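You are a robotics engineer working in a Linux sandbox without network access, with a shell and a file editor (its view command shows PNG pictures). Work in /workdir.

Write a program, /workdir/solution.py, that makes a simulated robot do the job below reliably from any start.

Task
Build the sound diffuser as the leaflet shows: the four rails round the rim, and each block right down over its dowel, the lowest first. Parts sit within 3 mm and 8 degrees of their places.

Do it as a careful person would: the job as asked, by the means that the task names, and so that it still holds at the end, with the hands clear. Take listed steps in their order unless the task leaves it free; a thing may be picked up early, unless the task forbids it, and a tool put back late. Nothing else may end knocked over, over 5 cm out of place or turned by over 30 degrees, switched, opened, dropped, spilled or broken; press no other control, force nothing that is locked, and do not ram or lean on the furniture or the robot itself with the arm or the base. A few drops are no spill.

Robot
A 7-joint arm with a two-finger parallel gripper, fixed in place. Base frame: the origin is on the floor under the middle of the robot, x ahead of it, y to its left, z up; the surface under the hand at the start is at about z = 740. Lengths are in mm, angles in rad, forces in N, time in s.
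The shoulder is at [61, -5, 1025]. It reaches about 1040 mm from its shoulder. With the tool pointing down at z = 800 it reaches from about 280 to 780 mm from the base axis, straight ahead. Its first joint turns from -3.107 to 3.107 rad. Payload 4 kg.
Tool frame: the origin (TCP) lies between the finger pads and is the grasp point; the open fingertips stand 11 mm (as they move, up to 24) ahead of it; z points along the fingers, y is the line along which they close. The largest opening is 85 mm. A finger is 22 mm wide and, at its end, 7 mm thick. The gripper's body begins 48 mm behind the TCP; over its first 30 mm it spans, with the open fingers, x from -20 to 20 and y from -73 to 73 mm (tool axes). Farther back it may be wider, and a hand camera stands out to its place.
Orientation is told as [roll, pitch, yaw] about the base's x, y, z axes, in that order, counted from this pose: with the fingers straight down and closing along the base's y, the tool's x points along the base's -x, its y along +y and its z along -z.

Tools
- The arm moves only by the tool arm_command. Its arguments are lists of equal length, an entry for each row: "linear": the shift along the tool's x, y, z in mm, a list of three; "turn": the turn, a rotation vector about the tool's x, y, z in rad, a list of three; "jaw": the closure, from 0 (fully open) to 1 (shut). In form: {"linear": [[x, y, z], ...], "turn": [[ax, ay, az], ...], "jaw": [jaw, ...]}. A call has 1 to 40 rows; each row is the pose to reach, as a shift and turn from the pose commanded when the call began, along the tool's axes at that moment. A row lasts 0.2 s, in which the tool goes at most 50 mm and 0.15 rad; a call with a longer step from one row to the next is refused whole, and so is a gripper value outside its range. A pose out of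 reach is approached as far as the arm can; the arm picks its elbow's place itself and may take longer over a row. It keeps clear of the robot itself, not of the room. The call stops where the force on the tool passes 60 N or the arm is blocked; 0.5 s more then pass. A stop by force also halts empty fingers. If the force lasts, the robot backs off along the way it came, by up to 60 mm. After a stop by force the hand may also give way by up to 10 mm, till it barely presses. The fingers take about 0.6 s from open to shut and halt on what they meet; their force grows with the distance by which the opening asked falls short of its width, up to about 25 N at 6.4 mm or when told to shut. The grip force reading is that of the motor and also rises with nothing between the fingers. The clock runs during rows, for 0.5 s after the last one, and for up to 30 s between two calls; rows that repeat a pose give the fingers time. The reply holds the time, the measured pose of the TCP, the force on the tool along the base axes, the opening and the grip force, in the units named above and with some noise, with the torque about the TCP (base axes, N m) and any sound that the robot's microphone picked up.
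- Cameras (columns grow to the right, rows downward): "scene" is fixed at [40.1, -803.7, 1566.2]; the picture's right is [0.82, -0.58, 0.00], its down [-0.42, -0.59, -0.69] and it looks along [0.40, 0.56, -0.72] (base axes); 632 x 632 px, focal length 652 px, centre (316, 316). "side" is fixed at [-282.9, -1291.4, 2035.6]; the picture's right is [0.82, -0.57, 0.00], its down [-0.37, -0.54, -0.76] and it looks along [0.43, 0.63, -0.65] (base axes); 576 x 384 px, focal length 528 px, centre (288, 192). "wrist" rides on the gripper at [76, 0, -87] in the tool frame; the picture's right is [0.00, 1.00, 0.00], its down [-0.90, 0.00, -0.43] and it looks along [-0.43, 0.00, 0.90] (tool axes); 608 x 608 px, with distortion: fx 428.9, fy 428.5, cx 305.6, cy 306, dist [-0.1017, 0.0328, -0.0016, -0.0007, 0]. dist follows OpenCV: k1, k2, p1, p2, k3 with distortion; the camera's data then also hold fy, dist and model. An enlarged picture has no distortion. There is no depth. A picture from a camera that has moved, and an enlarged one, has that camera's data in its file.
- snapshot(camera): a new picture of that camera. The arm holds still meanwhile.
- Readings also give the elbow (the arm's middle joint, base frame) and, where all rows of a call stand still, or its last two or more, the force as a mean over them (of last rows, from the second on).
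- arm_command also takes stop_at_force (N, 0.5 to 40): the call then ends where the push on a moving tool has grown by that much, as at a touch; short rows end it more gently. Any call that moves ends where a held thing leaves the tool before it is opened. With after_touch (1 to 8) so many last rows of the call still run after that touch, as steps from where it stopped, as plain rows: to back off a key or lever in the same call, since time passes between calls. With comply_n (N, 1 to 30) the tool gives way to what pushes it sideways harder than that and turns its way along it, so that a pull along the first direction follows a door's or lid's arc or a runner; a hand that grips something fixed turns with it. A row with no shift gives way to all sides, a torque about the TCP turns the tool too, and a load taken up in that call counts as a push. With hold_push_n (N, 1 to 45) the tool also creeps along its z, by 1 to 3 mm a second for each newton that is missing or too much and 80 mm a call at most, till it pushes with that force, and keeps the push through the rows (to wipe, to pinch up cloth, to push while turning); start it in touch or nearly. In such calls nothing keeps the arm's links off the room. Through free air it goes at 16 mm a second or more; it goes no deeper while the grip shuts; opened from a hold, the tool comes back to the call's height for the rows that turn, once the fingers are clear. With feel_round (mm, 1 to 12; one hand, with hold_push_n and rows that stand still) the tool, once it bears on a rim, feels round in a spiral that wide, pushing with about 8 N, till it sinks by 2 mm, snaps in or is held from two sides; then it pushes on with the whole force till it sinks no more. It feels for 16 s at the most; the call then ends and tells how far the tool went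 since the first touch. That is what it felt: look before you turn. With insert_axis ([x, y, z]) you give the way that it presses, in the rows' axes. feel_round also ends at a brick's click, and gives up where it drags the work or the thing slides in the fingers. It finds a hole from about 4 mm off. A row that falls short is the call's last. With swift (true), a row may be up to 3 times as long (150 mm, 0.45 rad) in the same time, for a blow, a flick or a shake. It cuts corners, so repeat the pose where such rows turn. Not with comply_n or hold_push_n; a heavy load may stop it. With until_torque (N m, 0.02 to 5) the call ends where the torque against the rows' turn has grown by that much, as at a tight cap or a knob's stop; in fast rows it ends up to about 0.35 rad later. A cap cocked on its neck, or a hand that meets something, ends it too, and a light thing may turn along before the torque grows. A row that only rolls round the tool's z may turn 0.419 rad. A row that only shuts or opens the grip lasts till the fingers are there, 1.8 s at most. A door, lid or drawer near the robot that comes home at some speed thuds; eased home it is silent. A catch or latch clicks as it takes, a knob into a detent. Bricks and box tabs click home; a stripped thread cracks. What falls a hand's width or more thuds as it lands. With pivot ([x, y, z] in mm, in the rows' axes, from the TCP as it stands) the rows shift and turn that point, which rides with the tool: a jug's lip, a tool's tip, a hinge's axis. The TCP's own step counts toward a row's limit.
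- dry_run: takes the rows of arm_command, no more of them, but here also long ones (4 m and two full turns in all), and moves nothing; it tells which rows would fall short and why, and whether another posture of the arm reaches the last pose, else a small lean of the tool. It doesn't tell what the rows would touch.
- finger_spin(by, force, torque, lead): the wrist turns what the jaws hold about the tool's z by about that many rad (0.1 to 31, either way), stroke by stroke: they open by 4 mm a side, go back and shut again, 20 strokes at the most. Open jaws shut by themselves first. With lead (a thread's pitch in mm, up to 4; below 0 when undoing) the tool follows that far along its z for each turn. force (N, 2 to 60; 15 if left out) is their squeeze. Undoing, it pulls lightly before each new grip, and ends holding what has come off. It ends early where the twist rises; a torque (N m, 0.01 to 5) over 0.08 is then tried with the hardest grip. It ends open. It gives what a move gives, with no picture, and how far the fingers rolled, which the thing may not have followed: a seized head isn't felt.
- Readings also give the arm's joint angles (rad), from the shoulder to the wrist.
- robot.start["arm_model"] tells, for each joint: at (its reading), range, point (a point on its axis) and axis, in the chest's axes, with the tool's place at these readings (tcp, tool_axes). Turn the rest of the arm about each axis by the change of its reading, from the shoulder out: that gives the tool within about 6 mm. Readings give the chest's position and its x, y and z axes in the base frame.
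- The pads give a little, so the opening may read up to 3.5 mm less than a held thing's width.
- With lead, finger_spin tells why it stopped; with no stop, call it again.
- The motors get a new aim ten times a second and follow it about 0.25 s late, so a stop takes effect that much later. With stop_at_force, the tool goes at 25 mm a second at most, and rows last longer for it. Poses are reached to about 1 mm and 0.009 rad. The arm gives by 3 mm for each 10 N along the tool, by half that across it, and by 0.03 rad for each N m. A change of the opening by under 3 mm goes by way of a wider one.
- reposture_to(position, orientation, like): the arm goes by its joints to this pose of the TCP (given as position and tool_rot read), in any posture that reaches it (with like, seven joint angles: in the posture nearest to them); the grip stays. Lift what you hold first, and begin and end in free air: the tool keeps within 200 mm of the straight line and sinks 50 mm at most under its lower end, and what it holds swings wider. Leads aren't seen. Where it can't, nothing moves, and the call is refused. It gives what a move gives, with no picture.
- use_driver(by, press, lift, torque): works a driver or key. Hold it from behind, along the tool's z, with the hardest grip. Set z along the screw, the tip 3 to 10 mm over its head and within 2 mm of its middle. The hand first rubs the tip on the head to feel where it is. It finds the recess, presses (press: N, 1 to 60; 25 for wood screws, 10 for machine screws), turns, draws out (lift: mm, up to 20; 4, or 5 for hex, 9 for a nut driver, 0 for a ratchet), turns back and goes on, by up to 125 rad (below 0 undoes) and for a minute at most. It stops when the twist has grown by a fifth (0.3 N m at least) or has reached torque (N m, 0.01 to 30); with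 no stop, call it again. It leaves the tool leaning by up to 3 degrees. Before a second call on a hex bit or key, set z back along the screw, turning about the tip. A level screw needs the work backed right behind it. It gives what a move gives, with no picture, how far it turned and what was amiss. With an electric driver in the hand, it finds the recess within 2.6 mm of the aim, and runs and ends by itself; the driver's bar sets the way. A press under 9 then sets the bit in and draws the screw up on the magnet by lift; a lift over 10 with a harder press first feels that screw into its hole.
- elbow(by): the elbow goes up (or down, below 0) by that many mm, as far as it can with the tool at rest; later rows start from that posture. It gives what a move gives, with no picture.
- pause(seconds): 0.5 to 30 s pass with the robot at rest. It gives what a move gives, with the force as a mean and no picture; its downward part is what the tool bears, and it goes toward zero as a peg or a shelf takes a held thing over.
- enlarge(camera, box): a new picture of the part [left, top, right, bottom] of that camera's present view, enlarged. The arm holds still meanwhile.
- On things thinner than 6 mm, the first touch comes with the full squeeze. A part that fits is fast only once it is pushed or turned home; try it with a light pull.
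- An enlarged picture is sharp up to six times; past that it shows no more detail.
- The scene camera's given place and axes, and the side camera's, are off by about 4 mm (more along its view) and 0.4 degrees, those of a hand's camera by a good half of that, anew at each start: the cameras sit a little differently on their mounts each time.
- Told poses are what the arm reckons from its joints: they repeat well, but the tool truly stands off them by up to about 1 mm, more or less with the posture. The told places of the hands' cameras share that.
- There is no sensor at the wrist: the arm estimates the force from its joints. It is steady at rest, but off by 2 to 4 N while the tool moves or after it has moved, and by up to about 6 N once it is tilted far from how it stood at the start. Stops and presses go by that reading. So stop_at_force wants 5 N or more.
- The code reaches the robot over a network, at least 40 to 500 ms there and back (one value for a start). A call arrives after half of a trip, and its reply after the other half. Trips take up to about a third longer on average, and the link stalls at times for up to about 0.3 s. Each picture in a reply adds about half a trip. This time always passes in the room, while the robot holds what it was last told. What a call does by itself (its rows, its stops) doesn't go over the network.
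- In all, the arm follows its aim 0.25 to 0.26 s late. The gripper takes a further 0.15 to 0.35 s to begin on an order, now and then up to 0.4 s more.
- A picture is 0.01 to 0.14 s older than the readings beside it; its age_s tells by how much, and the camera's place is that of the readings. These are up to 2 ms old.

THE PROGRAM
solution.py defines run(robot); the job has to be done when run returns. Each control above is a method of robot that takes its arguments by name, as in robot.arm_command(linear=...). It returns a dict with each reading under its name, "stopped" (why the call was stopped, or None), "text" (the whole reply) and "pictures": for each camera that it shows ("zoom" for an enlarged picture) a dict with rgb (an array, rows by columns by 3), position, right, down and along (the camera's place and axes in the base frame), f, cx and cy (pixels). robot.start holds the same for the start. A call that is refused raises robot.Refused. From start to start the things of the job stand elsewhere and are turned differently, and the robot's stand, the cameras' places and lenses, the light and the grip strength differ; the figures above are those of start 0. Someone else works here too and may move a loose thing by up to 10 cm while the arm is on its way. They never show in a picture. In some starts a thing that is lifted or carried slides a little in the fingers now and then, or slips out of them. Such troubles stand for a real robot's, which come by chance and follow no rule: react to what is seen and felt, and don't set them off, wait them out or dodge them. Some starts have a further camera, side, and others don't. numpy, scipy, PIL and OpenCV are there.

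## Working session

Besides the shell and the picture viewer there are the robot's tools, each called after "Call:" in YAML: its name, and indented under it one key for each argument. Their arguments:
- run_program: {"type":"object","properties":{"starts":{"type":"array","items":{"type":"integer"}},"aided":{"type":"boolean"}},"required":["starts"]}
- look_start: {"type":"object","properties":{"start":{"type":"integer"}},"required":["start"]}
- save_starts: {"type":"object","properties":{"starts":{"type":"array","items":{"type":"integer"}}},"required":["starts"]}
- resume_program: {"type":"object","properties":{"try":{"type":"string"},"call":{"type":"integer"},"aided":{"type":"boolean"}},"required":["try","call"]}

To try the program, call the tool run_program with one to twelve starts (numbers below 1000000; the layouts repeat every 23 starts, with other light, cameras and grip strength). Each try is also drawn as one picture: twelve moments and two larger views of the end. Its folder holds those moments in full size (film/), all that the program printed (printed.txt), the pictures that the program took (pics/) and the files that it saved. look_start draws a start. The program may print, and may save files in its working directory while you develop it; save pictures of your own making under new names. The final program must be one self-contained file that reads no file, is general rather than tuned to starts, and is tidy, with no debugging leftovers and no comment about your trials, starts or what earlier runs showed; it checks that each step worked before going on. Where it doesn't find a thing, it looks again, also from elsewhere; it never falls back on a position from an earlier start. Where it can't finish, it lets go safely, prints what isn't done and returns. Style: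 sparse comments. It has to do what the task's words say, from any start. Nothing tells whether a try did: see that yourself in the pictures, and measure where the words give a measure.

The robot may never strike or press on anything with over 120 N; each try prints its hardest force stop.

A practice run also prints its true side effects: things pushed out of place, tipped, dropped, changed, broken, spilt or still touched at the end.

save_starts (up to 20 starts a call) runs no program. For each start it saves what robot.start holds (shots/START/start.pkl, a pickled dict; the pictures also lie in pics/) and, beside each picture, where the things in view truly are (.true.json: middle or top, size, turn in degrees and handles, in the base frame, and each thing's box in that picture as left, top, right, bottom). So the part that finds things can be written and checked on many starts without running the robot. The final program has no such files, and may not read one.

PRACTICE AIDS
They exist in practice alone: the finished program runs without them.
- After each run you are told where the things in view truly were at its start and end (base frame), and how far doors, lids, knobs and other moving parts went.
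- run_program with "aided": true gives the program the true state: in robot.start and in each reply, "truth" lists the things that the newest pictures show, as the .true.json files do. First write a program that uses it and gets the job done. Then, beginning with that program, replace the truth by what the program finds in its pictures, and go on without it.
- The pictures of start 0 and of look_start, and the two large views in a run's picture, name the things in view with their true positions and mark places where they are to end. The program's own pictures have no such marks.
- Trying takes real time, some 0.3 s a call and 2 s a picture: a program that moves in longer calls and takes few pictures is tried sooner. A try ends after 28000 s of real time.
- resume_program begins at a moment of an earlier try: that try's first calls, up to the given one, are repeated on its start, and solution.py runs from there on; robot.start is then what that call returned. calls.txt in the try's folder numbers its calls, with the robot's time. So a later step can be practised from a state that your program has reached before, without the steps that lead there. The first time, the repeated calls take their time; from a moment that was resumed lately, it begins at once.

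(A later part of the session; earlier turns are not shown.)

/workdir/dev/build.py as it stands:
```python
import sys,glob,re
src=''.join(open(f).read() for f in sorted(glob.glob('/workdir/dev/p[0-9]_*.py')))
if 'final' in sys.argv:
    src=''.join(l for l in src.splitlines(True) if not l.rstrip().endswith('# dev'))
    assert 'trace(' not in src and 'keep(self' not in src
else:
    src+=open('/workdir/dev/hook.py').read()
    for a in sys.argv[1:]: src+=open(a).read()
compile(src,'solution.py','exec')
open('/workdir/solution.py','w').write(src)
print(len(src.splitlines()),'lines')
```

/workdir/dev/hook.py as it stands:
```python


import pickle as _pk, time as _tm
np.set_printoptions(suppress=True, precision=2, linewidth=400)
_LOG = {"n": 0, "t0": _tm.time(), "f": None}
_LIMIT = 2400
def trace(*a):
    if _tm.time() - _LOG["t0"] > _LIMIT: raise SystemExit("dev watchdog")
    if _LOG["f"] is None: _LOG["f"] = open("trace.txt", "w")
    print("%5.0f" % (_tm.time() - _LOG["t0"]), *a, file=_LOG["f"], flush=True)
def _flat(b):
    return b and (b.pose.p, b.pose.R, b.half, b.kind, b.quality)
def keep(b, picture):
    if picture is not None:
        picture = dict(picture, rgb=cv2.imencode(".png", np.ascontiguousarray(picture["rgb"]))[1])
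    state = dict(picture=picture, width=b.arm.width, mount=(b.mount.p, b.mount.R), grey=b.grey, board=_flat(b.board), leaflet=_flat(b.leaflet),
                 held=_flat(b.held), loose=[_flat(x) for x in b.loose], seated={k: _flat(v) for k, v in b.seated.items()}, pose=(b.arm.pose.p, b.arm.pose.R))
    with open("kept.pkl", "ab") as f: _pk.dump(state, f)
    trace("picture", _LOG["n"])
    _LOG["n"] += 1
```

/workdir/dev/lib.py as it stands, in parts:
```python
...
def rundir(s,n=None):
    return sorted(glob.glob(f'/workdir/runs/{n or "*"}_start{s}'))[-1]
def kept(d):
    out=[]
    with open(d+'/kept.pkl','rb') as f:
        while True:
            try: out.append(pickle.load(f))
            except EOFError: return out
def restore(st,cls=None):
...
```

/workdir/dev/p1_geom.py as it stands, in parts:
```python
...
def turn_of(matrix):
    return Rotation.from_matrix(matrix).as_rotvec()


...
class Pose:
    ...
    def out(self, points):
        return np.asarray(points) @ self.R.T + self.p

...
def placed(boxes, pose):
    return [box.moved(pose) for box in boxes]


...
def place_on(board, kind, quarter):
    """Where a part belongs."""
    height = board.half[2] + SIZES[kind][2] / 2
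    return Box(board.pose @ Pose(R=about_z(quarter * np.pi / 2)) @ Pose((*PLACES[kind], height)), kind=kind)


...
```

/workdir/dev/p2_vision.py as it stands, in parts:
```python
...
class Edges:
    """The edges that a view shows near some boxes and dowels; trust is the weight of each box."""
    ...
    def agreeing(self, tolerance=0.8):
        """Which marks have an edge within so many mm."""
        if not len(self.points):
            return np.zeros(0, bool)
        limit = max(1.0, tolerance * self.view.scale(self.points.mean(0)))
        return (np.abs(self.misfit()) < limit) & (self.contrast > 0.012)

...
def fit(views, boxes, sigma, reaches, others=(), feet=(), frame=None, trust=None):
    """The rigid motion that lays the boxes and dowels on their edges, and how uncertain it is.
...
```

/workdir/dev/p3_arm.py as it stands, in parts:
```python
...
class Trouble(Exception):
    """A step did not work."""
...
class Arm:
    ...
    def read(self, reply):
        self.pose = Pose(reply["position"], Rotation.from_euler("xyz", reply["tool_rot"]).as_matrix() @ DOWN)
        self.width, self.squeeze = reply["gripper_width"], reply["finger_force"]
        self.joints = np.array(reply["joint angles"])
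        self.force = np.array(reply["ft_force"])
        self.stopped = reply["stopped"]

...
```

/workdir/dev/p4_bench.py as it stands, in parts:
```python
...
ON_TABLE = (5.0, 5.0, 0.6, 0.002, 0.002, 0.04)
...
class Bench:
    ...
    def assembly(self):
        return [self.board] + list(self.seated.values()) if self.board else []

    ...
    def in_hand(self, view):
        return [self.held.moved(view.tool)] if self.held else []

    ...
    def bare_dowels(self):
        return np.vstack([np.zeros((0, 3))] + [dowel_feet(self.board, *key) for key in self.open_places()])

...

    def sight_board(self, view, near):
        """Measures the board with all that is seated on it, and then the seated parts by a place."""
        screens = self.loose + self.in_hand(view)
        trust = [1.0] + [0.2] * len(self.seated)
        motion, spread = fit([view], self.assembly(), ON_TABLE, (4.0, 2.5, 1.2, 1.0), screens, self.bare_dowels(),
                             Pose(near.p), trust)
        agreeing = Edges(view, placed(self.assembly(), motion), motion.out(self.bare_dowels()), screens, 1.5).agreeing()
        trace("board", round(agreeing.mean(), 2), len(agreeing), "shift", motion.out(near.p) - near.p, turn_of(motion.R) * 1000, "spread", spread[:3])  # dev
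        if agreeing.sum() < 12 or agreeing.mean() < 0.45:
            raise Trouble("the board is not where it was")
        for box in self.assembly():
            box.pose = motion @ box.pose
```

```bash
cd /workdir; python3 - <<'E'
s=open('dev/p4_bench.py').read()
old=s[s.index("    def sight_board"):]
new='''    def sight_board(self, view, near):
        """Measures the board, with all that is seated on it, most closely about a spot."""
        screens = self.loose + self.in_hand(view)
        trust = [1.0] + [0.2] * len(self.seated)
        best = 0.0, Pose()
        # Edges repeat all over the board, so each search is a narrow one, from a start of its own.
        for x, y in sorted(itertools.product(range(-6, 7, 2), repeat=2), key=lambda shift: np.hypot(*shift))[:29]:
            start = Pose((x, y, 0.0))
            motion = fit([view], placed(self.assembly(), start), ON_TABLE, (1.6, 1.0, 0.8), screens,
                         start.out(self.bare_dowels()), Pose(near), trust)[0] @ start
            edges = Edges(view, placed(self.assembly(), motion), motion.out(self.bare_dowels()), screens, 1.5)
            agreement = edges.agreeing().sum() / (len(edges.points) + 5)
            if agreement > best[0]:
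                best = agreement, motion
            if agreement > 0.8:
                break
        agreement, motion = best
        trace("board", round(agreement, 2), (x, y), "shift", motion.out(near) - near, turn_of(motion.R) * 1000)  # dev
        if agreement < 0.6:
            raise Trouble("the board is not where it was")
        for box in self.assembly():
            box.pose = motion @ box.pose
'''
s=s.replace(old,new); open('dev/p4_bench.py','w').write(s)
E
cat > dev/t16.py <<'E'
exec(open('/workdir/dev/lib.py').read())
import re
s=int(sys.argv[1]); d=rundir(s,sys.argv[2]); K=kept(d)
def trace(*a): print(i,*a,end=' ')
pic=None; todo=[]; key=None
for l in open(d+'/trace.txt'):
    w=l.split()
    if len(w)>2 and w[1]=='picture': pic=int(w[2])
    if len(w)>2 and w[1]=='seat': key=(w[2],int(w[3]))
    if len(w)>2 and w[1]=='board': todo.append((pic,key,l.split('[')[0].split()[2]))
good=None
for i,key,old in todo:
    b,v=restore(K[i])
    n,_=restore(dict(K[i+1],picture=None))
    if b.held and n.held: b.held=n.held
    if good: b.board=good
    b.seated={k:place_on(b.board,*k) for k in b.seated}
    pl=place_on(b.board,*key)
    if not b.held: b.loose.append(pl)
    t=time.time()
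    try: b.sight_board(v,pl.p)
    except Trouble: print('TROUBLE',end=' ')
    good=b.board
    print(key,'old',old,'diff',place_on(n.board,*key).p-place_on(b.board,*key).p,'%.1fs'%(time.time()-t))
E
(timeout 550 python3 dev/t16.py 0 013 > /tmp/a.txt &  timeout 550 python3 dev/t16.py 39 013 > /tmp/b.txt; wait); awk '$3<0.84 || $4!="(0," || $5!="0)"' /tmp/a.txt /tmp/b.txt | cut -c1-170; wc -l /tmp/a.txt /tmp/b.txt; grep -h "old 0.[3-7]" /tmp/a.txt /tmp/b.txt | sed 's/shift.*\] (/(/' | cut -c1-120
```

```text
17 board 0.82 (-2, -2) shift [-0.46 -0.45 -1.06] [-2.91 -0.07  1.79] ('rail', 3) old 0.81 diff [0.62 0.34 0.89] 0.3s
18 board 0.8 (-2, 0) shift [ 0.28 -0.03  0.7 ] [ 1.08  0.58 -1.77] ('rail', 3) old 0.84 diff [0.07 0.03 0.12] 0.1s
20 board 0.8 (-2, 0) shift [0.09 0.06 0.34] [0.25 0.64 0.26] ('rail', 3) old 0.84 diff [0.04 0.01 0.05] 0.1s
23 board 0.73 (6, 0) shift [-0.16  0.24 -0.13] [ 1.72 -0.32 -0.2 ] ('rail', 2) old 0.75 diff [-0.09  0.03 -0.22] 1.7s
24 board 0.74 (6, 0) shift [-0.5   0.09 -0.56] [ 1.3   1.19 -0.67] ('rail', 2) old 0.78 diff [ 0.16 -0.1   0.13] 1.6s
26 board 0.68 (6, 0) shift [ 0.32 -0.09  0.11] [0.48 0.18 0.75] ('rail', 2) old 0.66 diff [ 0.01 -0.02  0.01] 1.7s
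28 board 0.7 (6, 0) shift [-0.26  0.17 -0.14] [0.7  0.18 0.03] ('rail', 2) old 0.68 diff [ 0.01 -0.03  0.01] 1.7s
30 board 0.7 (6, 0) shift [ 0.28 -0.21 -0.12] [0.5  0.4  0.68] ('rail', 2) old 0.67 diff [ 0.01 -0.02  0.  ] 1.7s
32 board 0.71 (6, 0) shift [-0.03 -0.11  0.05] [0.42 0.02 0.68] ('rail', 2) old 0.68 diff [ 0.03 -0.03  0.06] 1.5s
23 board 0.72 (6, 0) shift [-0.12  0.11  0.44] [ 0.78  0.7  -0.61] ('rail', 2) old 0.74 diff [ 0.  0. -0.] 1.1s
24 board 0.69 (6, 0) shift [ 0.26 -0.43 -0.04] [-0.72  0.34 -0.65] ('rail', 2) old 0.73 diff [-0.12  0.03 -0.14] 0.8s
26 board 0.73 (6, 0) shift [ 0.1   0.15 -0.12] [ 0.59 -0.04  0.75] ('rail', 2) old 0.77 diff [ 0.   -0.   -0.03] 0.8s
28 board 0.7 (6, 0) shift [-0.27  0.1  -0.19] [ 0.81 -0.21 -0.02] ('rail', 2) old 0.73 diff [-0.   -0.   -0.01] 0.8s
31 board 0.73 (6, 0) shift [ 0.44 -0.34  0.33] [-0.49 -0.23 -0.03] ('rail', 1) old 0.75 diff [-0.06  0.05 -0.11] 1.1s
32 board 0.75 (6, 0) shift [-0.04 -0.04  0.06] [-0.41  0.2   1.25] ('rail', 1) old 0.79 diff [-0.04  0.04 -0.08] 1.3s
34 board 0.77 (6, 0) shift [ 0.34 -0.04 -0.01] [-0.18 -0.52 -0.  ] ('rail', 1) old 0.8 diff [-0.07  0.05 -0.1 ] 1.2s
37 board 0.77 (6, 0) shift [-0.31  0.46 -0.49] [-0.77  0.   -0.65] ('rail', 3) old 0.79 diff [-0.03 -0.04 -0.03] 1.6s
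38 board 0.74 (6, 0) shift [ 0.1  -0.1   0.26] [0.59 0.01 0.03] ('rail', 3) old 0.79 diff [-0.1  -0.05 -0.21] 1.7s
40 board 0.79 (6, 0) shift [-0.33 -0.17 -0.09] [-0.39 -0.05 -0.45] ('rail', 3) old 0.81 diff [-0.14 -0.06 -0.29] 1.9s
144 board 0.81 (0, 0) shift [ 0.18 -0.26  0.01] [-0.79 -0.08 -1.21] ('brown', 3) old 0.83 diff [-0.1  -0.05  0.23] 0.1s
   71 /tmp/a.txt
   86 /tmp/b.txt
  157 total
23 board 0.73 (6, 0) ('rail', 2) old 0.75 diff [-0.09  0.03 -0.22] 1.7s
24 board 0.74 (6, 0) ('rail', 2) old 0.78 diff [ 0.16 -0.1   0.13] 1.6s
26 board 0.68 (6, 0) ('rail', 2) old 0.66 diff [ 0.01 -0.02  0.01] 1.7s
28 board 0.7 (6, 0) ('rail', 2) old 0.68 diff [ 0.01 -0.03  0.01] 1.7s
30 board 0.7 (6, 0) ('rail', 2) old 0.67 diff [ 0.01 -0.02  0.  ] 1.7s
32 board 0.71 (6, 0) ('rail', 2) old 0.68 diff [ 0.03 -0.03  0.06] 1.5s
137 board 0.98 (0, 0) ('brown', 1) old 0.55 diff [ 0.03 -2.96  0.31] 0.2s
139 board 0.98 (0, 0) ('brown', 1) old 0.55 diff [ 0.04 -2.77  0.45] 0.2s
141 board 0.98 (0, 0) ('brown', 1) old 0.46 diff [ 0.03 -2.89  0.5 ] 0.2s
143 board 0.96 (0, 0) ('brown', 1) old 0.54 diff [ 0.11 -3.02  0.41] 0.2s
145 board 0.98 (0, 0) ('brown', 1) old 0.53 diff [ 0.14 -3.    0.45] 0.2s
147 board 0.97 (0, 0) ('brown', 1) old 0.54 diff [ 0.12 -3.07  0.52] 0.2s
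155 board 0.95 (0, 0) ('brown', 1) old 0.57 diff [ 0.09 -2.97  0.68] 0.2s
23 board 0.72 (6, 0) ('rail', 2) old 0.74 diff [ 0.  0. -0.] 1.1s
24 board 0.69 (6, 0) ('rail', 2) old 0.73 diff [-0.12  0.03 -0.14] 0.8s
26 board 0.73 (6, 0) ('rail', 2) old 0.77 diff [ 0.   -0.   -0.03] 0.8s
28 board 0.7 (6, 0) ('rail', 2) old 0.73 diff [-0.   -0.   -0.01] 0.8s
31 board 0.73 (6, 0) ('rail', 1) old 0.75 diff [-0.06  0.05 -0.11] 1.1s
32 board 0.75 (6, 0) ('rail', 1) old 0.79 diff [-0.04  0.04 -0.08] 1.3s
37 board 0.77 (6, 0) ('rail', 3) old 0.79 diff [-0.03 -0.04 -0.03] 1.6s
38 board 0.74 (6, 0) ('rail', 3) old 0.79 diff [-0.1  -0.05 -0.21] 1.7s
117 board 0.9 (0, 0) ('teal', 0) old 0.53 diff [-0.42 -3.23 -0.15] 0.1s
119 board 0.92 (0, 0) ('teal', 0) old 0.54 diff [-0.76 -2.83  0.12] 0.1s
121 board 0.93 (0, 0) ('teal', 0) old 0.51 diff [-0.25 -3.28 -0.49] 0.1s
123 board 0.91 (0, 0) ('teal', 0) old 0.53 diff [-0.39 -2.99 -0.21] 0.1s
125 board 0.92 (0, 0) ('teal', 0) old 0.55 diff [-0.84 -2.72  0.29] 0.1s
127 board 0.91 (0, 0) ('teal', 0) old 0.58 diff [-0.94 -2.95  0.31] 0.1s
135 board 0.9 (0, 0) ('teal', 0) old 0.5 diff [ 0.68 -3.26 -1.57] 0.1s
147 board 0.9 (0, 0) ('brown', 3) old 0.51 diff [-3.08 -0.01 -1.37] 0.1s
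150 board 0.9 (0, 0) ('brown', 0) old 0.76 diff [-0.28  0.03 -0.3 ] 0.1s
151 board 0.94 (0, 0) ('brown', 0) old 0.59 diff [-0.2  -1.51 -0.94] 0.1s
153 board 0.96 (0, 0) ('brown', 0) old 0.57 diff [-0.57 -3.21 -1.29] 0.1s
155 board 0.95 (0, 0) ('brown', 0) old 0.61 diff [-0.65 -3.15 -1.47] 0.1s
157 board 0.95 (0, 0) ('brown', 0) old 0.59 diff [-0.62 -3.24 -1.43] 0.1s
159 board 0.95 (0, 0) ('brown', 0) old 0.57 diff [-0.74 -3.25 -1.31] 0.1s
161 board 0.94 (0, 0) ('brown', 0) old 0.58 diff [-0.71 -3.26 -1.23] 0.1s
166 board 0.89 (0, 0) ('brown', 0) old 0.73 diff [-0.46 -0.1   0.08] 0.1s
167 board 0.95 (0, 0) ('brown', 0) old 0.55 diff [-0.21 -1.77 -0.79] 0.1s
169 board 0.96 (0, 0) ('brown', 0) old 0.55 diff [-0.55 -3.36 -1.3 ] 0.2s
171 board 0.97 (0, 0) ('brown', 0) old 0.58 diff [-0.51 -3.28 -1.32] 0.2s
173 board 0.93 (0, 0) ('brown', 0) old 0.58 diff [-0.65 -3.22 -1.33] 0.2s
175 board 0.95 (0, 0) ('brown', 0) old 0.57 diff [-0.58 -3.28 -1.27] 0.2s
177 board 0.95 (0, 0) ('brown', 0) old 0.58 diff [-0.58 -3.29 -1.3 ] 0.2s
182 board 0.91 (0, 0) ('brown', 0) old 0.74 diff [-0.49 -0.12  0.02] 0.2s
183 board 0.95 (0, 0) ('brown', 0) old 0.51 diff [-0.11 -1.91 -0.66] 0.2s
185 board 0.95 (0, 0) ('brown', 0) old 0.57 diff [-0.54 -3.35 -1.3 ] 0.2s
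187 board 0.96 (0, 0) ('brown', 0) old 0.58 diff [-0.47 -3.14 -1.33] 0.1s
189 board 0.96 (0, 0) ('brown', 0) old 0.58 diff [-0.58 -3.19 -1.33] 0.1s
191 board 0.94 (0, 0) ('brown', 0) old 0.58 diff [-0.52 -3.27 -1.26] 0.1s
193 board 0.94 (0, 0) ('brown', 0) old 0.6 diff [-0.58 -3.26 -1.36] 0.1s
198 board 0.92 (0, 0) ('brown', 0) old 0.75 diff [-0.44 -0.12 -0.04] 0.1s
199 board 0.96 (0, 0) ('brown', 0) old 0.54 diff [-0.07 -1.69 -0.88] 0.1s
201 board 0.96 (0, 0) ('brown', 0) old 0.62 diff [-0.8  -3.43 -1.96] 0.1s
```

```bash
cd /workdir; ls; ls dev runs; wc -l dev/p*.py dev/hook.py dev/build.py; cat dev/p1_geom.py dev/p2_vision.py
```

```text
dev
pics
runs
shots
solution.py
start0
view
dev:
ba0.py
base.py
build.py
col.npy
hook.py
layouts.pkl
lib.py
mklay.py
montage.py
p1_geom.py
p2_vision.py
p3_arm.py
p4_bench.py
p5_plan.py
p6_job.py
sheet.py
show.py
t1.py
t10.py
t11.py
t12.py
t13.py
t14.py
t15.py
t16.py
t2.py
t3.py
t4.py
t5.py
t6.py
t7.py
t8.py
t9.py
x_ins.py
x_survey.py
x_z.py

runs:
002_start1
004_start0
005_start0
006_start0
007_start11
007_start12
007_start15
007_start21
007_start36
007_start7
008_start12
008_start36
009_start16
009_start9
010_start9
011_start9
012_start16
012_start9
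013_start0
013_start39
  260 dev/p1_geom.py
  558 dev/p2_vision.py
  146 dev/p3_arm.py
  236 dev/p4_bench.py
  143 dev/p5_plan.py
  319 dev/p6_job.py
   20 dev/hook.py
   11 dev/build.py
 1693 total
"""Builds the sound diffuser: four rails, then the white, orange, teal and brown blocks.

Things are boxes whose edges are fitted to the wrist camera's pictures. Lengths are in mm.
"""
import itertools

import cv2
import numpy as np
from scipy import ndimage
from scipy.spatial.transform import Rotation

# ---------------------------------------------------------------- the kit and its leaflet

TABLE = 740.0
SIZES = {
    "rail": (194.0, 20.0, 22.0),
    "white": (34.0, 34.0, 25.0),
    "orange": (34.0, 34.0, 50.0),
    "teal": (34.0, 34.0, 75.0),
    "brown": (34.0, 34.0, 100.0),
    "board": (216.0, 216.0, 20.0),
}
ROUNDING = 0.8  # of all edges
STEPS = ("rail", "white", "orange", "teal", "brown")
PITCH = 35.0
# One place of each kind on the board; quarter turns of the board give the other three.
PLACES = {
    "rail": (-10.0, 98.0),
    "white": (PITCH, 0.0),
    "orange": (PITCH, PITCH),
    "teal": (2 * PITCH, 2 * PITCH),
    "brown": (2 * PITCH, 0.0),
}
RAIL_HOLES = (-60.0, 60.0)
DOWEL_RINGS = ((4.0, 0.0), (4.0, 9.5), (2.7, 11.0))  # radius and height
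DOWEL_HEIGHT = DOWEL_RINGS[-1][1]
LEAFLET_SIZE = (420.0, 297.0)
LEAFLET_LEAN = np.radians(30)

# ---------------------------------------------------------------- the robot

SHOULDER = np.array([60.0, 0.0, 1025.0])
UPPER_ARM, FOREARM, WRIST_BACK = 421.0, 314.5, 309.5
OPENING = 85.0
CAMERA_PLACE, CAMERA_PITCH = (75.8, 0.0, -86.8), 0.4456
DOWN = np.diag([-1.0, 1.0, -1.0])
UP = np.array([0.0, 0.0, 1.0])

# ---------------------------------------------------------------- geometry


def turn(vector):
    return Rotation.from_rotvec(vector).as_matrix()


def turn_of(matrix):
    return Rotation.from_matrix(matrix).as_rotvec()


def about_z(angle):
    return turn([0.0, 0.0, angle])


def wrap(angle, period=2 * np.pi):
    return (angle + period / 2) % period - period / 2


def norm(vector):
    return np.linalg.norm(vector, axis=-1)


def unit(vector):
    return vector / np.maximum(norm(vector), 1e-9)[..., None]


def ramp(x, low, high):
    return np.clip((x - low) / (high - low), 0, 1)


def bearing(point):
    return np.arctan2(point[1] - SHOULDER[1], point[0] - SHOULDER[0])


def radius(point):
    return norm(np.asarray(point)[..., :2] - SHOULDER[:2])


def polar(r, angle, z):
    return np.array([SHOULDER[0] + r * np.cos(angle), SHOULDER[1] + r * np.sin(angle), z])


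class Pose:
    def __init__(self, p=(0.0, 0.0, 0.0), R=np.eye(3)):
        self.p = np.array(p, float)
        self.R = np.array(R, float)

    def __matmul__(self, other):
        return Pose(self.out(other.p), self.R @ other.R)

    def out(self, points):
        return np.asarray(points) @ self.R.T + self.p

    def into(self, points):
        return (np.asarray(points) - self.p) @ self.R

    def inverse(self):
        return Pose(-self.p @ self.R, self.R.T)

    def shifted(self, by):
        return Pose(self.p + by, self.R)

    def toward(self, other, share):
        return Pose(self.p + share * (other.p - self.p), turn(share * turn_of(other.R @ self.R.T)) @ self.R)

    @property
    def yaw(self):
        return np.arctan2(self.R[1, 0], self.R[0, 0])


CAMERA = Pose(CAMERA_PLACE, turn([0.0, -CAMERA_PITCH, 0.0]) @ about_z(np.pi / 2))


class Box:
    """A thing of the kit, or with no kind a mere obstacle. A part's z points away from its hole."""

    SIGNS = np.array(list(itertools.product((-1.0, 1.0), repeat=3)))

    def __init__(self, pose, size=None, kind=None):
        self.pose = pose
        self.kind = kind
        self.half = np.array(SIZES[kind] if size is None else size, float) / 2
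        self.quality = 0.0

    def at(self, pose):
        return Box(pose, 2 * self.half, self.kind)

    def moved(self, motion):
        return self.at(motion @ self.pose)

    def corners(self):
        return self.pose.out(self.SIGNS * self.half)

    @property
    def p(self):
        return self.pose.p

    @property
    def top(self):
        return self.p[2] + np.abs(self.pose.R[2]) @ self.half

    @property
    def bottom(self):
        return self.p[2] - np.abs(self.pose.R[2]) @ self.half

    @property
    def upright(self):
        return self.pose.R[2, 2] > 0.98


def spanning(x, y, z):
    limits = np.sort([x, y, z], axis=1)
    return Box(Pose(limits.mean(1)), limits[:, 1] - limits[:, 0])


def stack(boxes):
    return (np.array([b.pose.p for b in boxes]), np.array([b.pose.R for b in boxes]),
            np.array([b.half for b in boxes]))


def gaps(first, second):
    """The gap between each box of one list and each of the other, by separating axes."""
    (pa, Ra, ha), (pb, Rb, hb) = stack(first), stack(second)
    shape = (len(first), len(second), 3, 3)
    A = np.broadcast_to(Ra.transpose(0, 2, 1)[:, None], shape)
    B = np.broadcast_to(Rb.transpose(0, 2, 1)[None], shape)
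    mixed = np.cross(A[:, :, :, None], B[:, :, None]).reshape(shape[:2] + (9, 3))
    axes = np.concatenate([A, B, np.where(norm(mixed)[..., None] > 1e-3, unit(mixed), UP)], axis=2)
    apart = np.abs(np.einsum("abkx,abx->abk", axes, pb[None] - pa[:, None]))
    reach = (np.abs(axes @ Ra[:, None]) * ha[:, None, None]).sum(-1)
    reach += (np.abs(axes @ Rb[None]) * hb[None, :, None]).sum(-1)
    return (apart - reach).max(-1)


def clearance(first, second):
    return float(gaps(first, second).min()) if first and second else np.inf


def hidden(points, eye, boxes, grow=0.0):
    """Which of the points lie behind one of the boxes, seen from the eye."""
    if not boxes or not len(points):
        return np.zeros(len(points), bool)
    p, R, half = stack(boxes)
    start = np.einsum("bx,bxk->bk", eye - p, R)[:, None]
    rays = (points - eye) @ R
    rays[np.abs(rays) < 1e-9] = 1e-9
    a, b = (-(half + grow)[:, None] - start) / rays, ((half + grow)[:, None] - start) / rays
    enter, leave = np.minimum(a, b).max(-1), np.maximum(a, b).min(-1)
    return ((enter < leave) & (leave > 0) & (enter < 1 - (2 * grow + 1.5) / norm(points - eye))).any(0)


def fingertip(width):
    """How far the fingertips stand ahead of the TCP at this opening."""
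    return np.sqrt(57.5 ** 2 - (width / 2 - 5.5) ** 2) - 33.0


def finger_boxes(width):
    tip, pad = fingertip(width), width / 2
    boxes = []
    for s in (-1, 1):
        boxes.append(spanning((-11, 11), (s * pad, s * (pad + 8)), (tip - 38, tip)))
        boxes.append(spanning((-14, 14), (s * (pad + 6), s * (pad + 15)), (tip - 45, tip - 8)))
        for a, b, thick, wide in (((pad + 7.7, tip - 44.5), (13.2, -77.5), 13, 39),
                                  ((pad + 25.7, tip - 51), (62 - 0.12 * (OPENING - width), -86), 14, 26),
                                  ((pad + 7.7, tip - 44.5), (pad + 25.7, tip - 51), 13, 26)):
            a, b = np.array([0, s * a[0], a[1]]), np.array([0, s * b[0], b[1]])
            along = unit(b - a)
            axes = np.c_[[1, 0, 0], np.cross(along, [1, 0, 0]), along]
            boxes.append(Box(Pose((a + b) / 2, axes), (wide, thick, norm(b - a) + thick)))
    return boxes + [spanning((-20, 20), (-38, 38), (-100, -48))]


def hand_boxes(width):
    """The hand with its cameras and the wrist, in the tool frame."""
    return finger_boxes(width) + [
        spanning((-58, 40), (-42, 42), (-160, -76)),
        spanning((38, 104), (-18, 18), (-125, -74)),
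        spanning((30, 80), (-48, 48), (-200, -125)),
        spanning((-48, 48), (-48, 48), (-350, -150)),
    ]


def placed(boxes, pose):
    return [box.moved(pose) for box in boxes]


def hand_axes(yaw, tilt=0.0):
    """Fingers down, the camera behind them along yaw; a tilt points the fingers away from the camera."""
    return about_z(yaw) @ turn([0.0, -tilt, 0.0]) @ DOWN


def hand_yaw(pose):
    return np.arctan2(-pose.R[0, 1], pose.R[1, 1])


def place_on(board, kind, quarter):
    """Where a part belongs."""
    height = board.half[2] + SIZES[kind][2] / 2
    return Box(board.pose @ Pose(R=about_z(quarter * np.pi / 2)) @ Pose((*PLACES[kind], height)), kind=kind)


def dowel_feet(board, kind, quarter):
    part = place_on(board, kind, quarter)
    return part.pose.out([(x, 0.0, -part.half[2]) for x in (RAIL_HOLES if kind == "rail" else (0.0,))])


def leaflet_box(x, y, yaw):
    """The sheet, standing with the middle of its foot at x, y and leaning back along yaw."""
    width, height = LEAFLET_SIZE
    foot = Pose((x, y, TABLE + 2), about_z(yaw) @ turn([0.0, LEAFLET_LEAN, 0.0]))
    return Box(foot @ Pose((1.0, 0.0, height / 2)), (2.0, width, height))


# ---------------------------------------------------------------- pictures


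class View:
    """A picture with its camera. mount corrects the told place of the camera, in the camera's axes."""

    def __init__(self, picture, mount=Pose(), width=None, known=(), grey=None):
        self.told = Pose(picture["position"], Rotation.from_matrix(
            np.array([picture["right"], picture["down"], picture["along"]]).T).as_matrix())
        self.pose = self.told @ mount
        self.tool = self.told @ CAMERA.inverse()
        self.focal = np.array([picture["f"], picture.get("fy", picture["f"])])
        self.centre = np.array([picture["cx"], picture["cy"]]) - 0.5
        self.dist = np.array(picture.get("dist", np.zeros(5)), float)
        self.blind = [] if width is None else placed(finger_boxes(width), self.tool)
        self.rgb = np.asarray(picture["rgb"])[..., :3].astype(np.float32)
        self.shape = self.rgb.shape[:2]
        self.free = self.mask_behind(self.blind, 1.0) < 0.5
        logs = np.log(cv2.GaussianBlur(self.rgb, (0, 0), 1.0) + 3)
        bare = (self.free & ~self.outline(known, 10.0))[::4, ::4]
        self.grey = self.neutral(logs[::4, ::4][bare]) if grey is None or bare.mean() > 0.08 else grey
        logs -= self.grey
        self.red, self.yellow = logs[..., 0] - logs[..., 1], logs[..., 1] - logs[..., 2]
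        self.light = logs[..., 1]
        self.maps = {}

    @staticmethod
    def neutral(pixels):
        """The table's colour, as logarithms."""
        tint = -np.diff(pixels, axis=1)
        middle = np.zeros(2)
        keep = np.ones(len(pixels), bool)
        for limit in (0.28, 0.12):
            near = (norm(tint - middle) < limit) & (pixels[:, 1] > np.log(40))
            if near.sum() > 50:
                keep, middle = near, np.median(tint[near], axis=0)
        level = np.percentile(pixels[keep, 1], 60)
        return np.float32([level + middle[0], level, level - middle[1]])

    @property
    def eye(self):
        return self.pose.p

    def project(self, points, pose=None):
        local = (pose or self.pose).into(points)
        xy = local[..., :2] / np.maximum(local[..., 2:], 1.0)
        if self.dist.any():
            k1, k2, p1, p2, _ = self.dist
            x, y = xy[..., 0], xy[..., 1]
            r2 = np.minimum(x * x + y * y, 3.0)
            gain = 1 + k1 * r2 + k2 * r2 * r2
            xy = np.stack([x * gain + 2 * p1 * x * y + p2 * (r2 + 2 * x * x),
                           y * gain + p1 * (r2 + 2 * y * y) + 2 * p2 * x * y], axis=-1)
        return np.clip(xy * self.focal + self.centre, -2e4, 2e4)

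    def rays(self, pixels):
        xy = (np.asarray(pixels, float) - self.centre) / self.focal
        xy = cv2.undistortPoints(xy.reshape(-1, 1, 2), np.eye(3), self.dist).reshape(-1, 2)
        return np.c_[xy, np.ones(len(xy))] @ self.pose.R.T

    def on_level(self, pixels, z):
        rays = self.rays(pixels)
        return self.eye + rays * ((z - self.eye[2]) / np.minimum(rays[:, 2:], -1e-3))

    def scale(self, point):
        """Pixels to a mm."""
        return self.focal[0] / max(self.pose.into(point)[2], 30.0)

    def inside(self, pixels, margin=2.0):
        return ((pixels > margin) & (pixels < np.array(self.shape[::-1]) - 1 - margin)).all(-1)

    def sees(self, points, boxes=(), grow=0.5):
        return self.inside(self.project(points)) & ~hidden(points, self.eye, self.blind + list(boxes), grow)

    def mask_behind(self, boxes, grow, cell=4):
        rows, columns = self.shape
        if not boxes:
            return np.zeros(self.shape, np.float32)
        v, u = np.mgrid[(cell - 1) / 2:rows:cell, (cell - 1) / 2:columns:cell]
        far = self.eye + 3000 * self.rays(np.c_[u.ravel(), v.ravel()])
        mask = hidden(far, self.eye, boxes, grow).reshape(u.shape).astype(np.float32)
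        return cv2.resize(mask, (columns, rows))

    def outline(self, boxes, grow):
        mask = np.zeros(self.shape, np.uint8)
        for box in boxes:
            corners = box.pose.out(Box.SIGNS * (box.half + grow))
            if self.pose.into(corners)[:, 2].min() > 15:
                steps = np.linspace(0, 1, 5)[:, None, None, None]
                points = (corners[:, None] * steps + corners[None] * (1 - steps)).reshape(-1, 3)
                cv2.fillConvexPoly(mask, cv2.convexHull(np.int32(np.round(self.project(points)))), 1)
        return mask > 0

    def colour(self, kind):
        """How much each pixel looks like a thing of this kind, from 0 to 1."""
        if kind not in self.maps:
            red, yellow, light = self.red, self.yellow, self.light
            if kind == "teal":
                like = ramp(-red, 0.12, 0.3)
            elif kind == "warm":
                like = np.maximum(ramp(red, 0.28, 0.35), ramp(red, 0.1, 0.2) * ramp(yellow - 1.12 * red, 0.06, -0.04))
            elif kind in ("orange", "brown"):
                glow = (yellow + 0.5 * light - 0.17) * (1 if kind == "orange" else -1)
                like = self.colour("warm") * ramp(glow, -0.16, -0.04)
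            elif kind == "rail":
                like = ramp(yellow, 0.16, 0.27) * ramp(red, 0.39, 0.31) * ramp(yellow - 1.2 * red, -0.04, 0.06)
            else:
                like = ramp(np.hypot(red, yellow), 0.26, 0.16)
                like *= ramp(light, 0.04, 0.2) if kind == "white" else ramp(light, -0.2, -0.4)
            self.maps[kind] = like.astype(np.float32)
        return self.maps[kind]


def sample(image, pixels):
    grid = pixels.reshape(len(pixels), -1, 2).astype(np.float32)
    values = cv2.remap(image, grid, None, cv2.INTER_LINEAR, borderMode=cv2.BORDER_REPLICATE)
    return values.reshape(pixels.shape[:-1] + image.shape[2:])


# ---------------------------------------------------------------- fitting edges
< truncated lines 460-596 >
...en(x))
    spread[free] = np.sqrt(np.diag(np.linalg.inv(normal))) * sigma[free]
    return x, spread


def nudge(x):
    return Pose(x[:3], turn(x[3:6]))


def fit(views, boxes, sigma, reaches, others=(), feet=(), frame=None, trust=None):
    """The rigid motion that lays the boxes and dowels on their edges, and how uncertain it is.

    sigma tells how far they may be off along and about the frame's axes; reaches are search widths in mm.
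    """
    frame = frame or Pose(boxes[0].p)
    back = frame.inverse()
    x, spread = np.zeros(6), np.array(sigma, float)
    for reach in reaches:
        motion = frame @ nudge(x) @ back
        moved_feet = motion.out(feet) if len(feet) else ()
        found = [Edges(view, placed(boxes, motion), moved_feet, others, reach, trust) for view in views]
        undo = motion.inverse()

        def misfit(y):
            change = frame @ nudge(y) @ back @ undo
            return np.concatenate([edges.misfit(change) for edges in found])

        softness = max(0.6, 0.25 * reach * views[0].scale(frame.p))
        x, spread = solve(misfit, np.concatenate([edges.weight for edges in found]), x, sigma, softness)
    return frame @ nudge(x) @ back, spread


def face_points(box, eye):
    """Points spread over the faces that look at the eye, their share of the view, and which face upward."""
    local = box.pose.into(eye)
    points, shares, upward = [np.zeros((0, 3))], [np.zeros(0)], [np.zeros(0, bool)]
    for a, i, j in ((0, 1, 2), (1, 2, 0), (2, 0, 1)):
        if abs(local[a]) > box.half[a]:
            u, v = np.meshgrid(*(np.linspace(2.5 - box.half[k], box.half[k] - 2.5, int(3 + box.half[k] / 8))
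                                 for k in (i, j)))
            face = np.zeros((u.size, 3))
            face[:, a], face[:, i], face[:, j] = np.sign(local[a]) * box.half[a], u.ravel(), v.ravel()
            points.append(box.pose.out(face))
            shares.append(np.full(u.size, box.half[i] * box.half[j] * (abs(local[a]) - box.half[a]) / u.size))
            upward.append(np.full(u.size, np.sign(local[a]) * box.pose.R[2, a] > 0.6))
    shares = np.concatenate(shares)
    return np.vstack(points), shares / max(shares.sum(), 1e-9), np.concatenate(upward)


def visible(view, box, others=()):
    points, shares, _ = face_points(box, view.eye)
    return float(shares[view.sees(points, others)].sum())


def likeness(view, box, others=()):
    """How well the colour agrees where the view shows the box."""
    points, shares, upward = face_points(box, view.eye)
    seen = view.sees(points, others)
    if not seen.any():
        return 0.0
    pixels = view.project(points[seen])
    like = sample(view.colour(box.kind), pixels)
    if box.kind == "white":
        like = sample(ramp(np.hypot(view.red, view.yellow), 0.45, 0.25), pixels)
    elif box.kind in ("orange", "brown"):
        warm = sample(view.colour("warm"), pixels)
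        like = np.where(upward[seen], 0.5 * (like + warm), warm)
    return float(np.average(like, weights=shares[seen] + 1e-9))


def judge(view, box, others=()):
    """How much of the box the view could show, and how well colour and edges agree with it there."""
    points, shares, _ = face_points(box, view.eye)
    seen = view.sees(points, others)
    if shares[seen].sum() < 0.1:
        return 0.0, 0.0
    edges = Edges(view, [box], (), others, 1.5)
    agreeing = edges.agreeing()
    if box.kind == "white" and len(agreeing):
        level = np.percentile(sample(view.light, view.project(points[seen])), 70)
        beyond = sample(view.light, edges.edge + 4 * edges.normal)
        agreeing &= ((edges.type == CREASE) | (beyond < level - 0.12)) & (level > -0.25)
    weight = np.where(edges.type == CREASE, 0.4, 1.0)
    return float(shares[seen].sum()), likeness(view, box, others) ** 2 * float(weight @ agreeing / (weight.sum() + 1))


def rate(views, box, others=()):
    """The same over several views, each of which may be a little off: summed visibility and mean agreement."""
    results = [(0.0, 0.0)]
    for view in views:
        if visible(view, box, others) > 0.2:
            slack = (1.2, 1.2, 0.0, 0.0, 0.0, 0.008)
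            results.append(judge(view, box.moved(fit([view], [box], slack, (2.5,), others)[0]), others))
    seen, agreement = np.array(results).T
    return float(seen.sum()), float((seen ** 2) @ agreement / max((seen ** 2).sum(), 1e-9))


# ---------------------------------------------------------------- finding things

FLAT = (8.0, 8.0, 0.0, 0.0, 0.0, 0.15)


def narrow_parts(image, pixels):
    """What is left of an image when everything wider than so many pixels is taken away."""
    small = cv2.resize(image, None, fx=0.25, fy=0.25, interpolation=cv2.INTER_AREA)
    disc = cv2.getStructuringElement(cv2.MORPH_ELLIPSE, (int(pixels / 8) * 2 + 1,) * 2)
    wide = cv2.dilate(cv2.morphologyEx(small, cv2.MORPH_OPEN, disc), np.ones((3, 3)))
    return image - cv2.resize(wide, image.shape[::-1])


def patches(view, kind, explained):
    """Pixels of each patch of the kind's colour that the explained boxes don't account for."""
    middle = view.on_level([view.centre * (1, 0.7)], TABLE + 30)[0]
    scale = view.scale(middle)
    mask = (view.colour(kind) > 0.5) & view.free & ~view.outline(explained, 2.5)
    if kind == "white":
        mask &= narrow_parts(view.light, 75 * scale) > 0.13
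    elif kind == "rail":
        mask &= narrow_parts(view.colour(kind), 95 * scale) > 0.4
    size = max(3, int((60 if kind == "board" else 11) * scale))
    mask = mask.astype(np.uint8)
    if kind == "board":
        mask = cv2.morphologyEx(mask, cv2.MORPH_CLOSE, np.ones((size // 3,) * 2))
    mask = cv2.morphologyEx(mask, cv2.MORPH_OPEN, cv2.getStructuringElement(cv2.MORPH_ELLIPSE, (size, size)))
    count, labels = cv2.connectedComponents(mask)
    found = []
    for label in range(1, count):
        pixels = np.argwhere(labels == label)[:, ::-1]
        spot = view.on_level([pixels.mean(0)], TABLE + 25)[0]
        area = len(pixels) / view.scale(spot) ** 2
        if 170 < radius(spot) < 1080 and area > 0.25 * SIZES[kind][0] * min(SIZES[kind][1:]):
            found.append((pixels[::max(1, len(pixels) // 400)], area))
    return found


def top_faces(view, kind, pixels, length, width, level, count):
    """The likeliest x, y and yaw of level rectangles of the kind's colour around a patch."""
    cell = 4.0 if kind == "board" else 1.6
    spots = view.on_level(pixels, level)[:, :2]
    middle, extent = cv2.minEnclosingCircle(spots.astype(np.float32))
    n = int(min(extent + 14 + 0.15 * length, 330) / cell)
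    y, x = np.mgrid[-n:n + 1, -n:n + 1] * cell
    grid = view.project(np.dstack([x + middle[0], y + middle[1], np.full(x.shape, level)]))
    valid = sample(view.free.astype(np.float32), grid) * view.inside(grid)
    smooth = cv2.GaussianBlur(view.rgb, (0, 0), max(0.5, 0.5 * cell * view.scale([*middle, level])))
    logs = np.log(sample(smooth, grid) + 15)
    layers = np.dstack([logs[..., 0], logs[..., 2], sample(view.colour(kind), grid) * valid, valid]).astype(np.float32)
    a, b = round(length / 2 / cell), round(width / 2 / cell)
    period = np.pi / 2 if length == width else np.pi
    steps = int(period / min(0.13, 2.2 * cell / length * 1.3))
    best = np.zeros(x.shape, np.float32)
    yaws = np.zeros(x.shape, np.float32)
    for yaw in np.arange(steps) * period / steps:
        spin = cv2.getRotationMatrix2D((n, n), np.degrees(yaw), 1)
        turned = cv2.warpAffine(layers, spin, x.shape)
        like, shown = (cv2.blur(turned[..., k], (2 * a - 3, 2 * b - 3), borderType=cv2.BORDER_CONSTANT) for k in (2, 3))
        fill = ramp(like / (shown + 1e-3), 0.7, 0.92) * ramp(shown, 0.5, 0.7)
        if fill.max() < 0.1:
            continue
        sure = cv2.erode(turned[..., 3], np.ones((3, 3)))[..., None] > 0.9
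        sides, rough = [], 0
        for dx, dy, window, shift in ((1, 0, (1, 2 * b - 1), a), (0, 1, (2 * a - 1, 1), b)):
            slope = cv2.Sobel(turned[..., :2], -1, dx, dy, ksize=1) * sure
            strength = norm(cv2.blur(slope, window))
            strength /= strength + 0.09
            sides += [np.roll(strength, s * shift, axis=dx) for s in (-1, 1)]
            rough = rough + cv2.blur(strength, (max(1, 2 * a - 7), max(1, 2 * b - 7)))
        score = fill * (np.mean(sides, axis=0) + 0.3 * np.min(sides, axis=0) - 0.35 * rough)
        score = cv2.warpAffine(score.astype(np.float32), spin, x.shape, flags=cv2.WARP_INVERSE_MAP | cv2.INTER_LINEAR)
        yaws[score > best] = yaw
        best = np.maximum(best, score)
    peaks = np.argwhere((best == ndimage.maximum_filter(best, 5)) & (best > 0.15))
    peaks = sorted(peaks, key=lambda k: -best[tuple(k)])[:count]
    return [(middle[0] + x[i, j], middle[1] + y[i, j], float(yaws[i, j])) for i, j in peaks]


def guesses(view, kind, explained, floor, lying=False):
    """Boxes of a kind, resting at the floor's height, for the patches that nothing explains yet."""
    size = np.array(SIZES[kind])
    rest = turn([0.0, np.pi / 2, 0.0]) if lying else np.eye(3)
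    length, width, height = np.round(np.abs(rest) @ size, 6)
    boxes = []
    for pixels, area in patches(view, kind, explained):
        count = min(8, 2 + int(area / (length * width)))
        for x, y, yaw in top_faces(view, kind, pixels, length, width, floor + height, count):
            box = Box(Pose((x, y, floor + height / 2), about_z(yaw) @ rest), kind=kind)
            box = box.moved(fit([view], [box], FLAT, (4.0, 2.0))[0])
            seen, agreement = judge(view, box, explained)
            box.quality = seen * agreement
            boxes.append(box)
    return [box for box in boxes if box.quality > 0.15 or kind == "board"]


def pick_out(views, boxes, known):
    """Those of the guessed boxes that the views bear out, none inside another."""
    distinct = []
    for box in sorted(boxes, key=lambda b: -b.quality):
        if not any(b.kind == box.kind and norm(b.p - box.p) < 4 for b in distinct) and clearance([box], known) > -3:
            seen, agreement = rate(views, box, known)
            box.quality = agreement * min(1.0, 0.5 + 0.5 * seen)
            distinct.append(box)
    chosen = []
    for box in sorted(distinct, key=lambda b: -b.quality):
        if box.quality > 0.12 and clearance([box], chosen) > -3:
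            chosen.append(box)
    # Tall things hide low ones, so they are settled first.
    kept = []
    for box in sorted(chosen, key=lambda b: -b.top):
        others = known + kept
        box = box.moved(fit(views, [box], FLAT, (3.0, 1.5), others)[0])
        seen, box.quality = rate(views, box, others)
        if box.quality > 0.55 and seen > 0.55 and clearance([box], others) > -3:
            kept.append(box)
    return kept


def find_leaflet(views, board):
    """The leaflet behind the board, by its white paper and its two rows of four pictures."""
    width, height = LEAFLET_SIZE
    marks = [(u + du, v + dv, -1.0) for u in (-150, -50, 50, 150) for v in (58, 188)
             for du, dv in ((0, 0), (20, 0), (-20, 0), (0, 18), (0, -18))]
    marks += [(u, v, 1.0) for u in range(-200, 201, 50) for v in (6, 143, height - 4)]
    marks += [(s * (width / 2 - 5), v, 1.0) for s in (-1, 1) for v in range(20, 290, 35)]
    marks += [(u, v, -0.5) for u in range(-200, 201, 50) for v in (-8, height + 8)]
    marks += [(s * (width / 2 + 8), v, -0.5) for s in (-1, 1) for v in range(20, 290, 35)]
    u, v, shade = np.array(marks).T
    images = [cv2.GaussianBlur(view.light, (0, 0), 2.5 * view.scale(board.p)) for view in views]

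    def score(poses):
        back = v * np.sin(LEAFLET_LEAN)
        c, s = np.cos(poses[:, 2:]), np.sin(poses[:, 2:])
        points = np.dstack([poses[:, :1] + c * back - s * u, poses[:, 1:2] + s * back + c * u,
                            TABLE + 2 + 0 * c + v * np.cos(LEAFLET_LEAN)])
        total, shown = 0.0, 0.0
        for view, image in zip(views, images):
            pixels = view.project(points)
            seen = view.inside(pixels) * sample(view.free.astype(np.float32), pixels)
            count = seen.sum(1, keepdims=True) + 1e-6
            a, b = (seen * (z - (seen * z).sum(1, keepdims=True) / count)
                    for z in (np.clip(sample(image, pixels), -0.6, 0.7), shade))
            share = (count[:, 0] / len(shade)) ** 2
            total = total + share * (a * b).sum(1) / (norm(a) * norm(b) + 0.3)
            shown = shown + share
        return total / (shown + 0.2)

    away = bearing(board.p)
    coarse = np.array([(*(board.p + about_z(yaw) @ (back, aside, 0))[:2], yaw)
                       for yaw in away + np.arange(-0.9, 0.91, 0.1)
                       for back in range(90, 460, 16) for aside in range(-220, 221, 20)])
    steps = np.array(list(itertools.product((-1, 0, 1), repeat=3))) * (8.0, 8.0, 0.04)
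    results = []
    for pose in coarse[np.argsort(-score(coarse))[:8]]:
        for size in (1, 1, 1, 0.5, 0.5, 0.25, 0.25):
            trial = pose + size * steps
            scores = score(trial)
            pose = trial[scores.argmax()]
        results.append((scores.max(), tuple(pose)))
    quality, pose = max(results)
    sheet = leaflet_box(*pose)
    sheet.quality = quality
    return sheet


def all_dowels(board):
    return np.vstack([dowel_feet(board, kind, quarter) for kind in STEPS for quarter in range(4)])


def find_board(views):
    """The bare board: of the dark squares, the one on which the most dowels show."""
    boards = [box for view in views for box in guesses(view, "board", [], TABLE)]
    for board in boards:
        board.quality = max(Edges(view, [], all_dowels(board), [], 3.0).agreeing(3.0).sum() for view in views)
    return max(boards, key=lambda board: board.quality, default=None)


def calibrate(views, board, others, mount):
    """The wrist camera's true seat on its mount and the board's pose, from several views of the board."""
    sigma = (3.0,) * 3 + (0.008,) * 3 + (8.0, 8.0, 0.4, 0.003, 0.003, 0.05) + (0.4,) * (3 * len(views))
    frame = Pose(board.p)
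    x = np.r_[mount.p, turn_of(mount.R), np.zeros(len(sigma) - 6)]

    def cameras(y):
        return [(view.told @ nudge(y[:6])).shifted(y[12 + 3 * k:15 + 3 * k]) for k, view in enumerate(views)]

    def motion(y):
        return frame @ nudge(y[6:12]) @ frame.inverse()

    for reach in (7.0, 5.0, 3.0, 1.5, 1.0, 1.0):
        now = board.moved(motion(x))
        for view, camera in zip(views, cameras(x)):
            view.pose = camera
        found = [Edges(view, [now], all_dowels(now) if reach < 6 else (), others, reach) for view in views]
        undo = motion(x).inverse()

        def misfit(y):
            return np.concatenate([e.misfit(motion(y) @ undo, camera) for e, camera in zip(found, cameras(y))])

        x, _ = solve(misfit, np.concatenate([e.weight for e in found]), x, sigma, max(0.6, 0.5 * reach))
    agreement = np.concatenate([e.agreeing() for e in found])
    return nudge(x[:6]), board.moved(motion(x)), agreement.mean() if len(agreement) else 0.0
```

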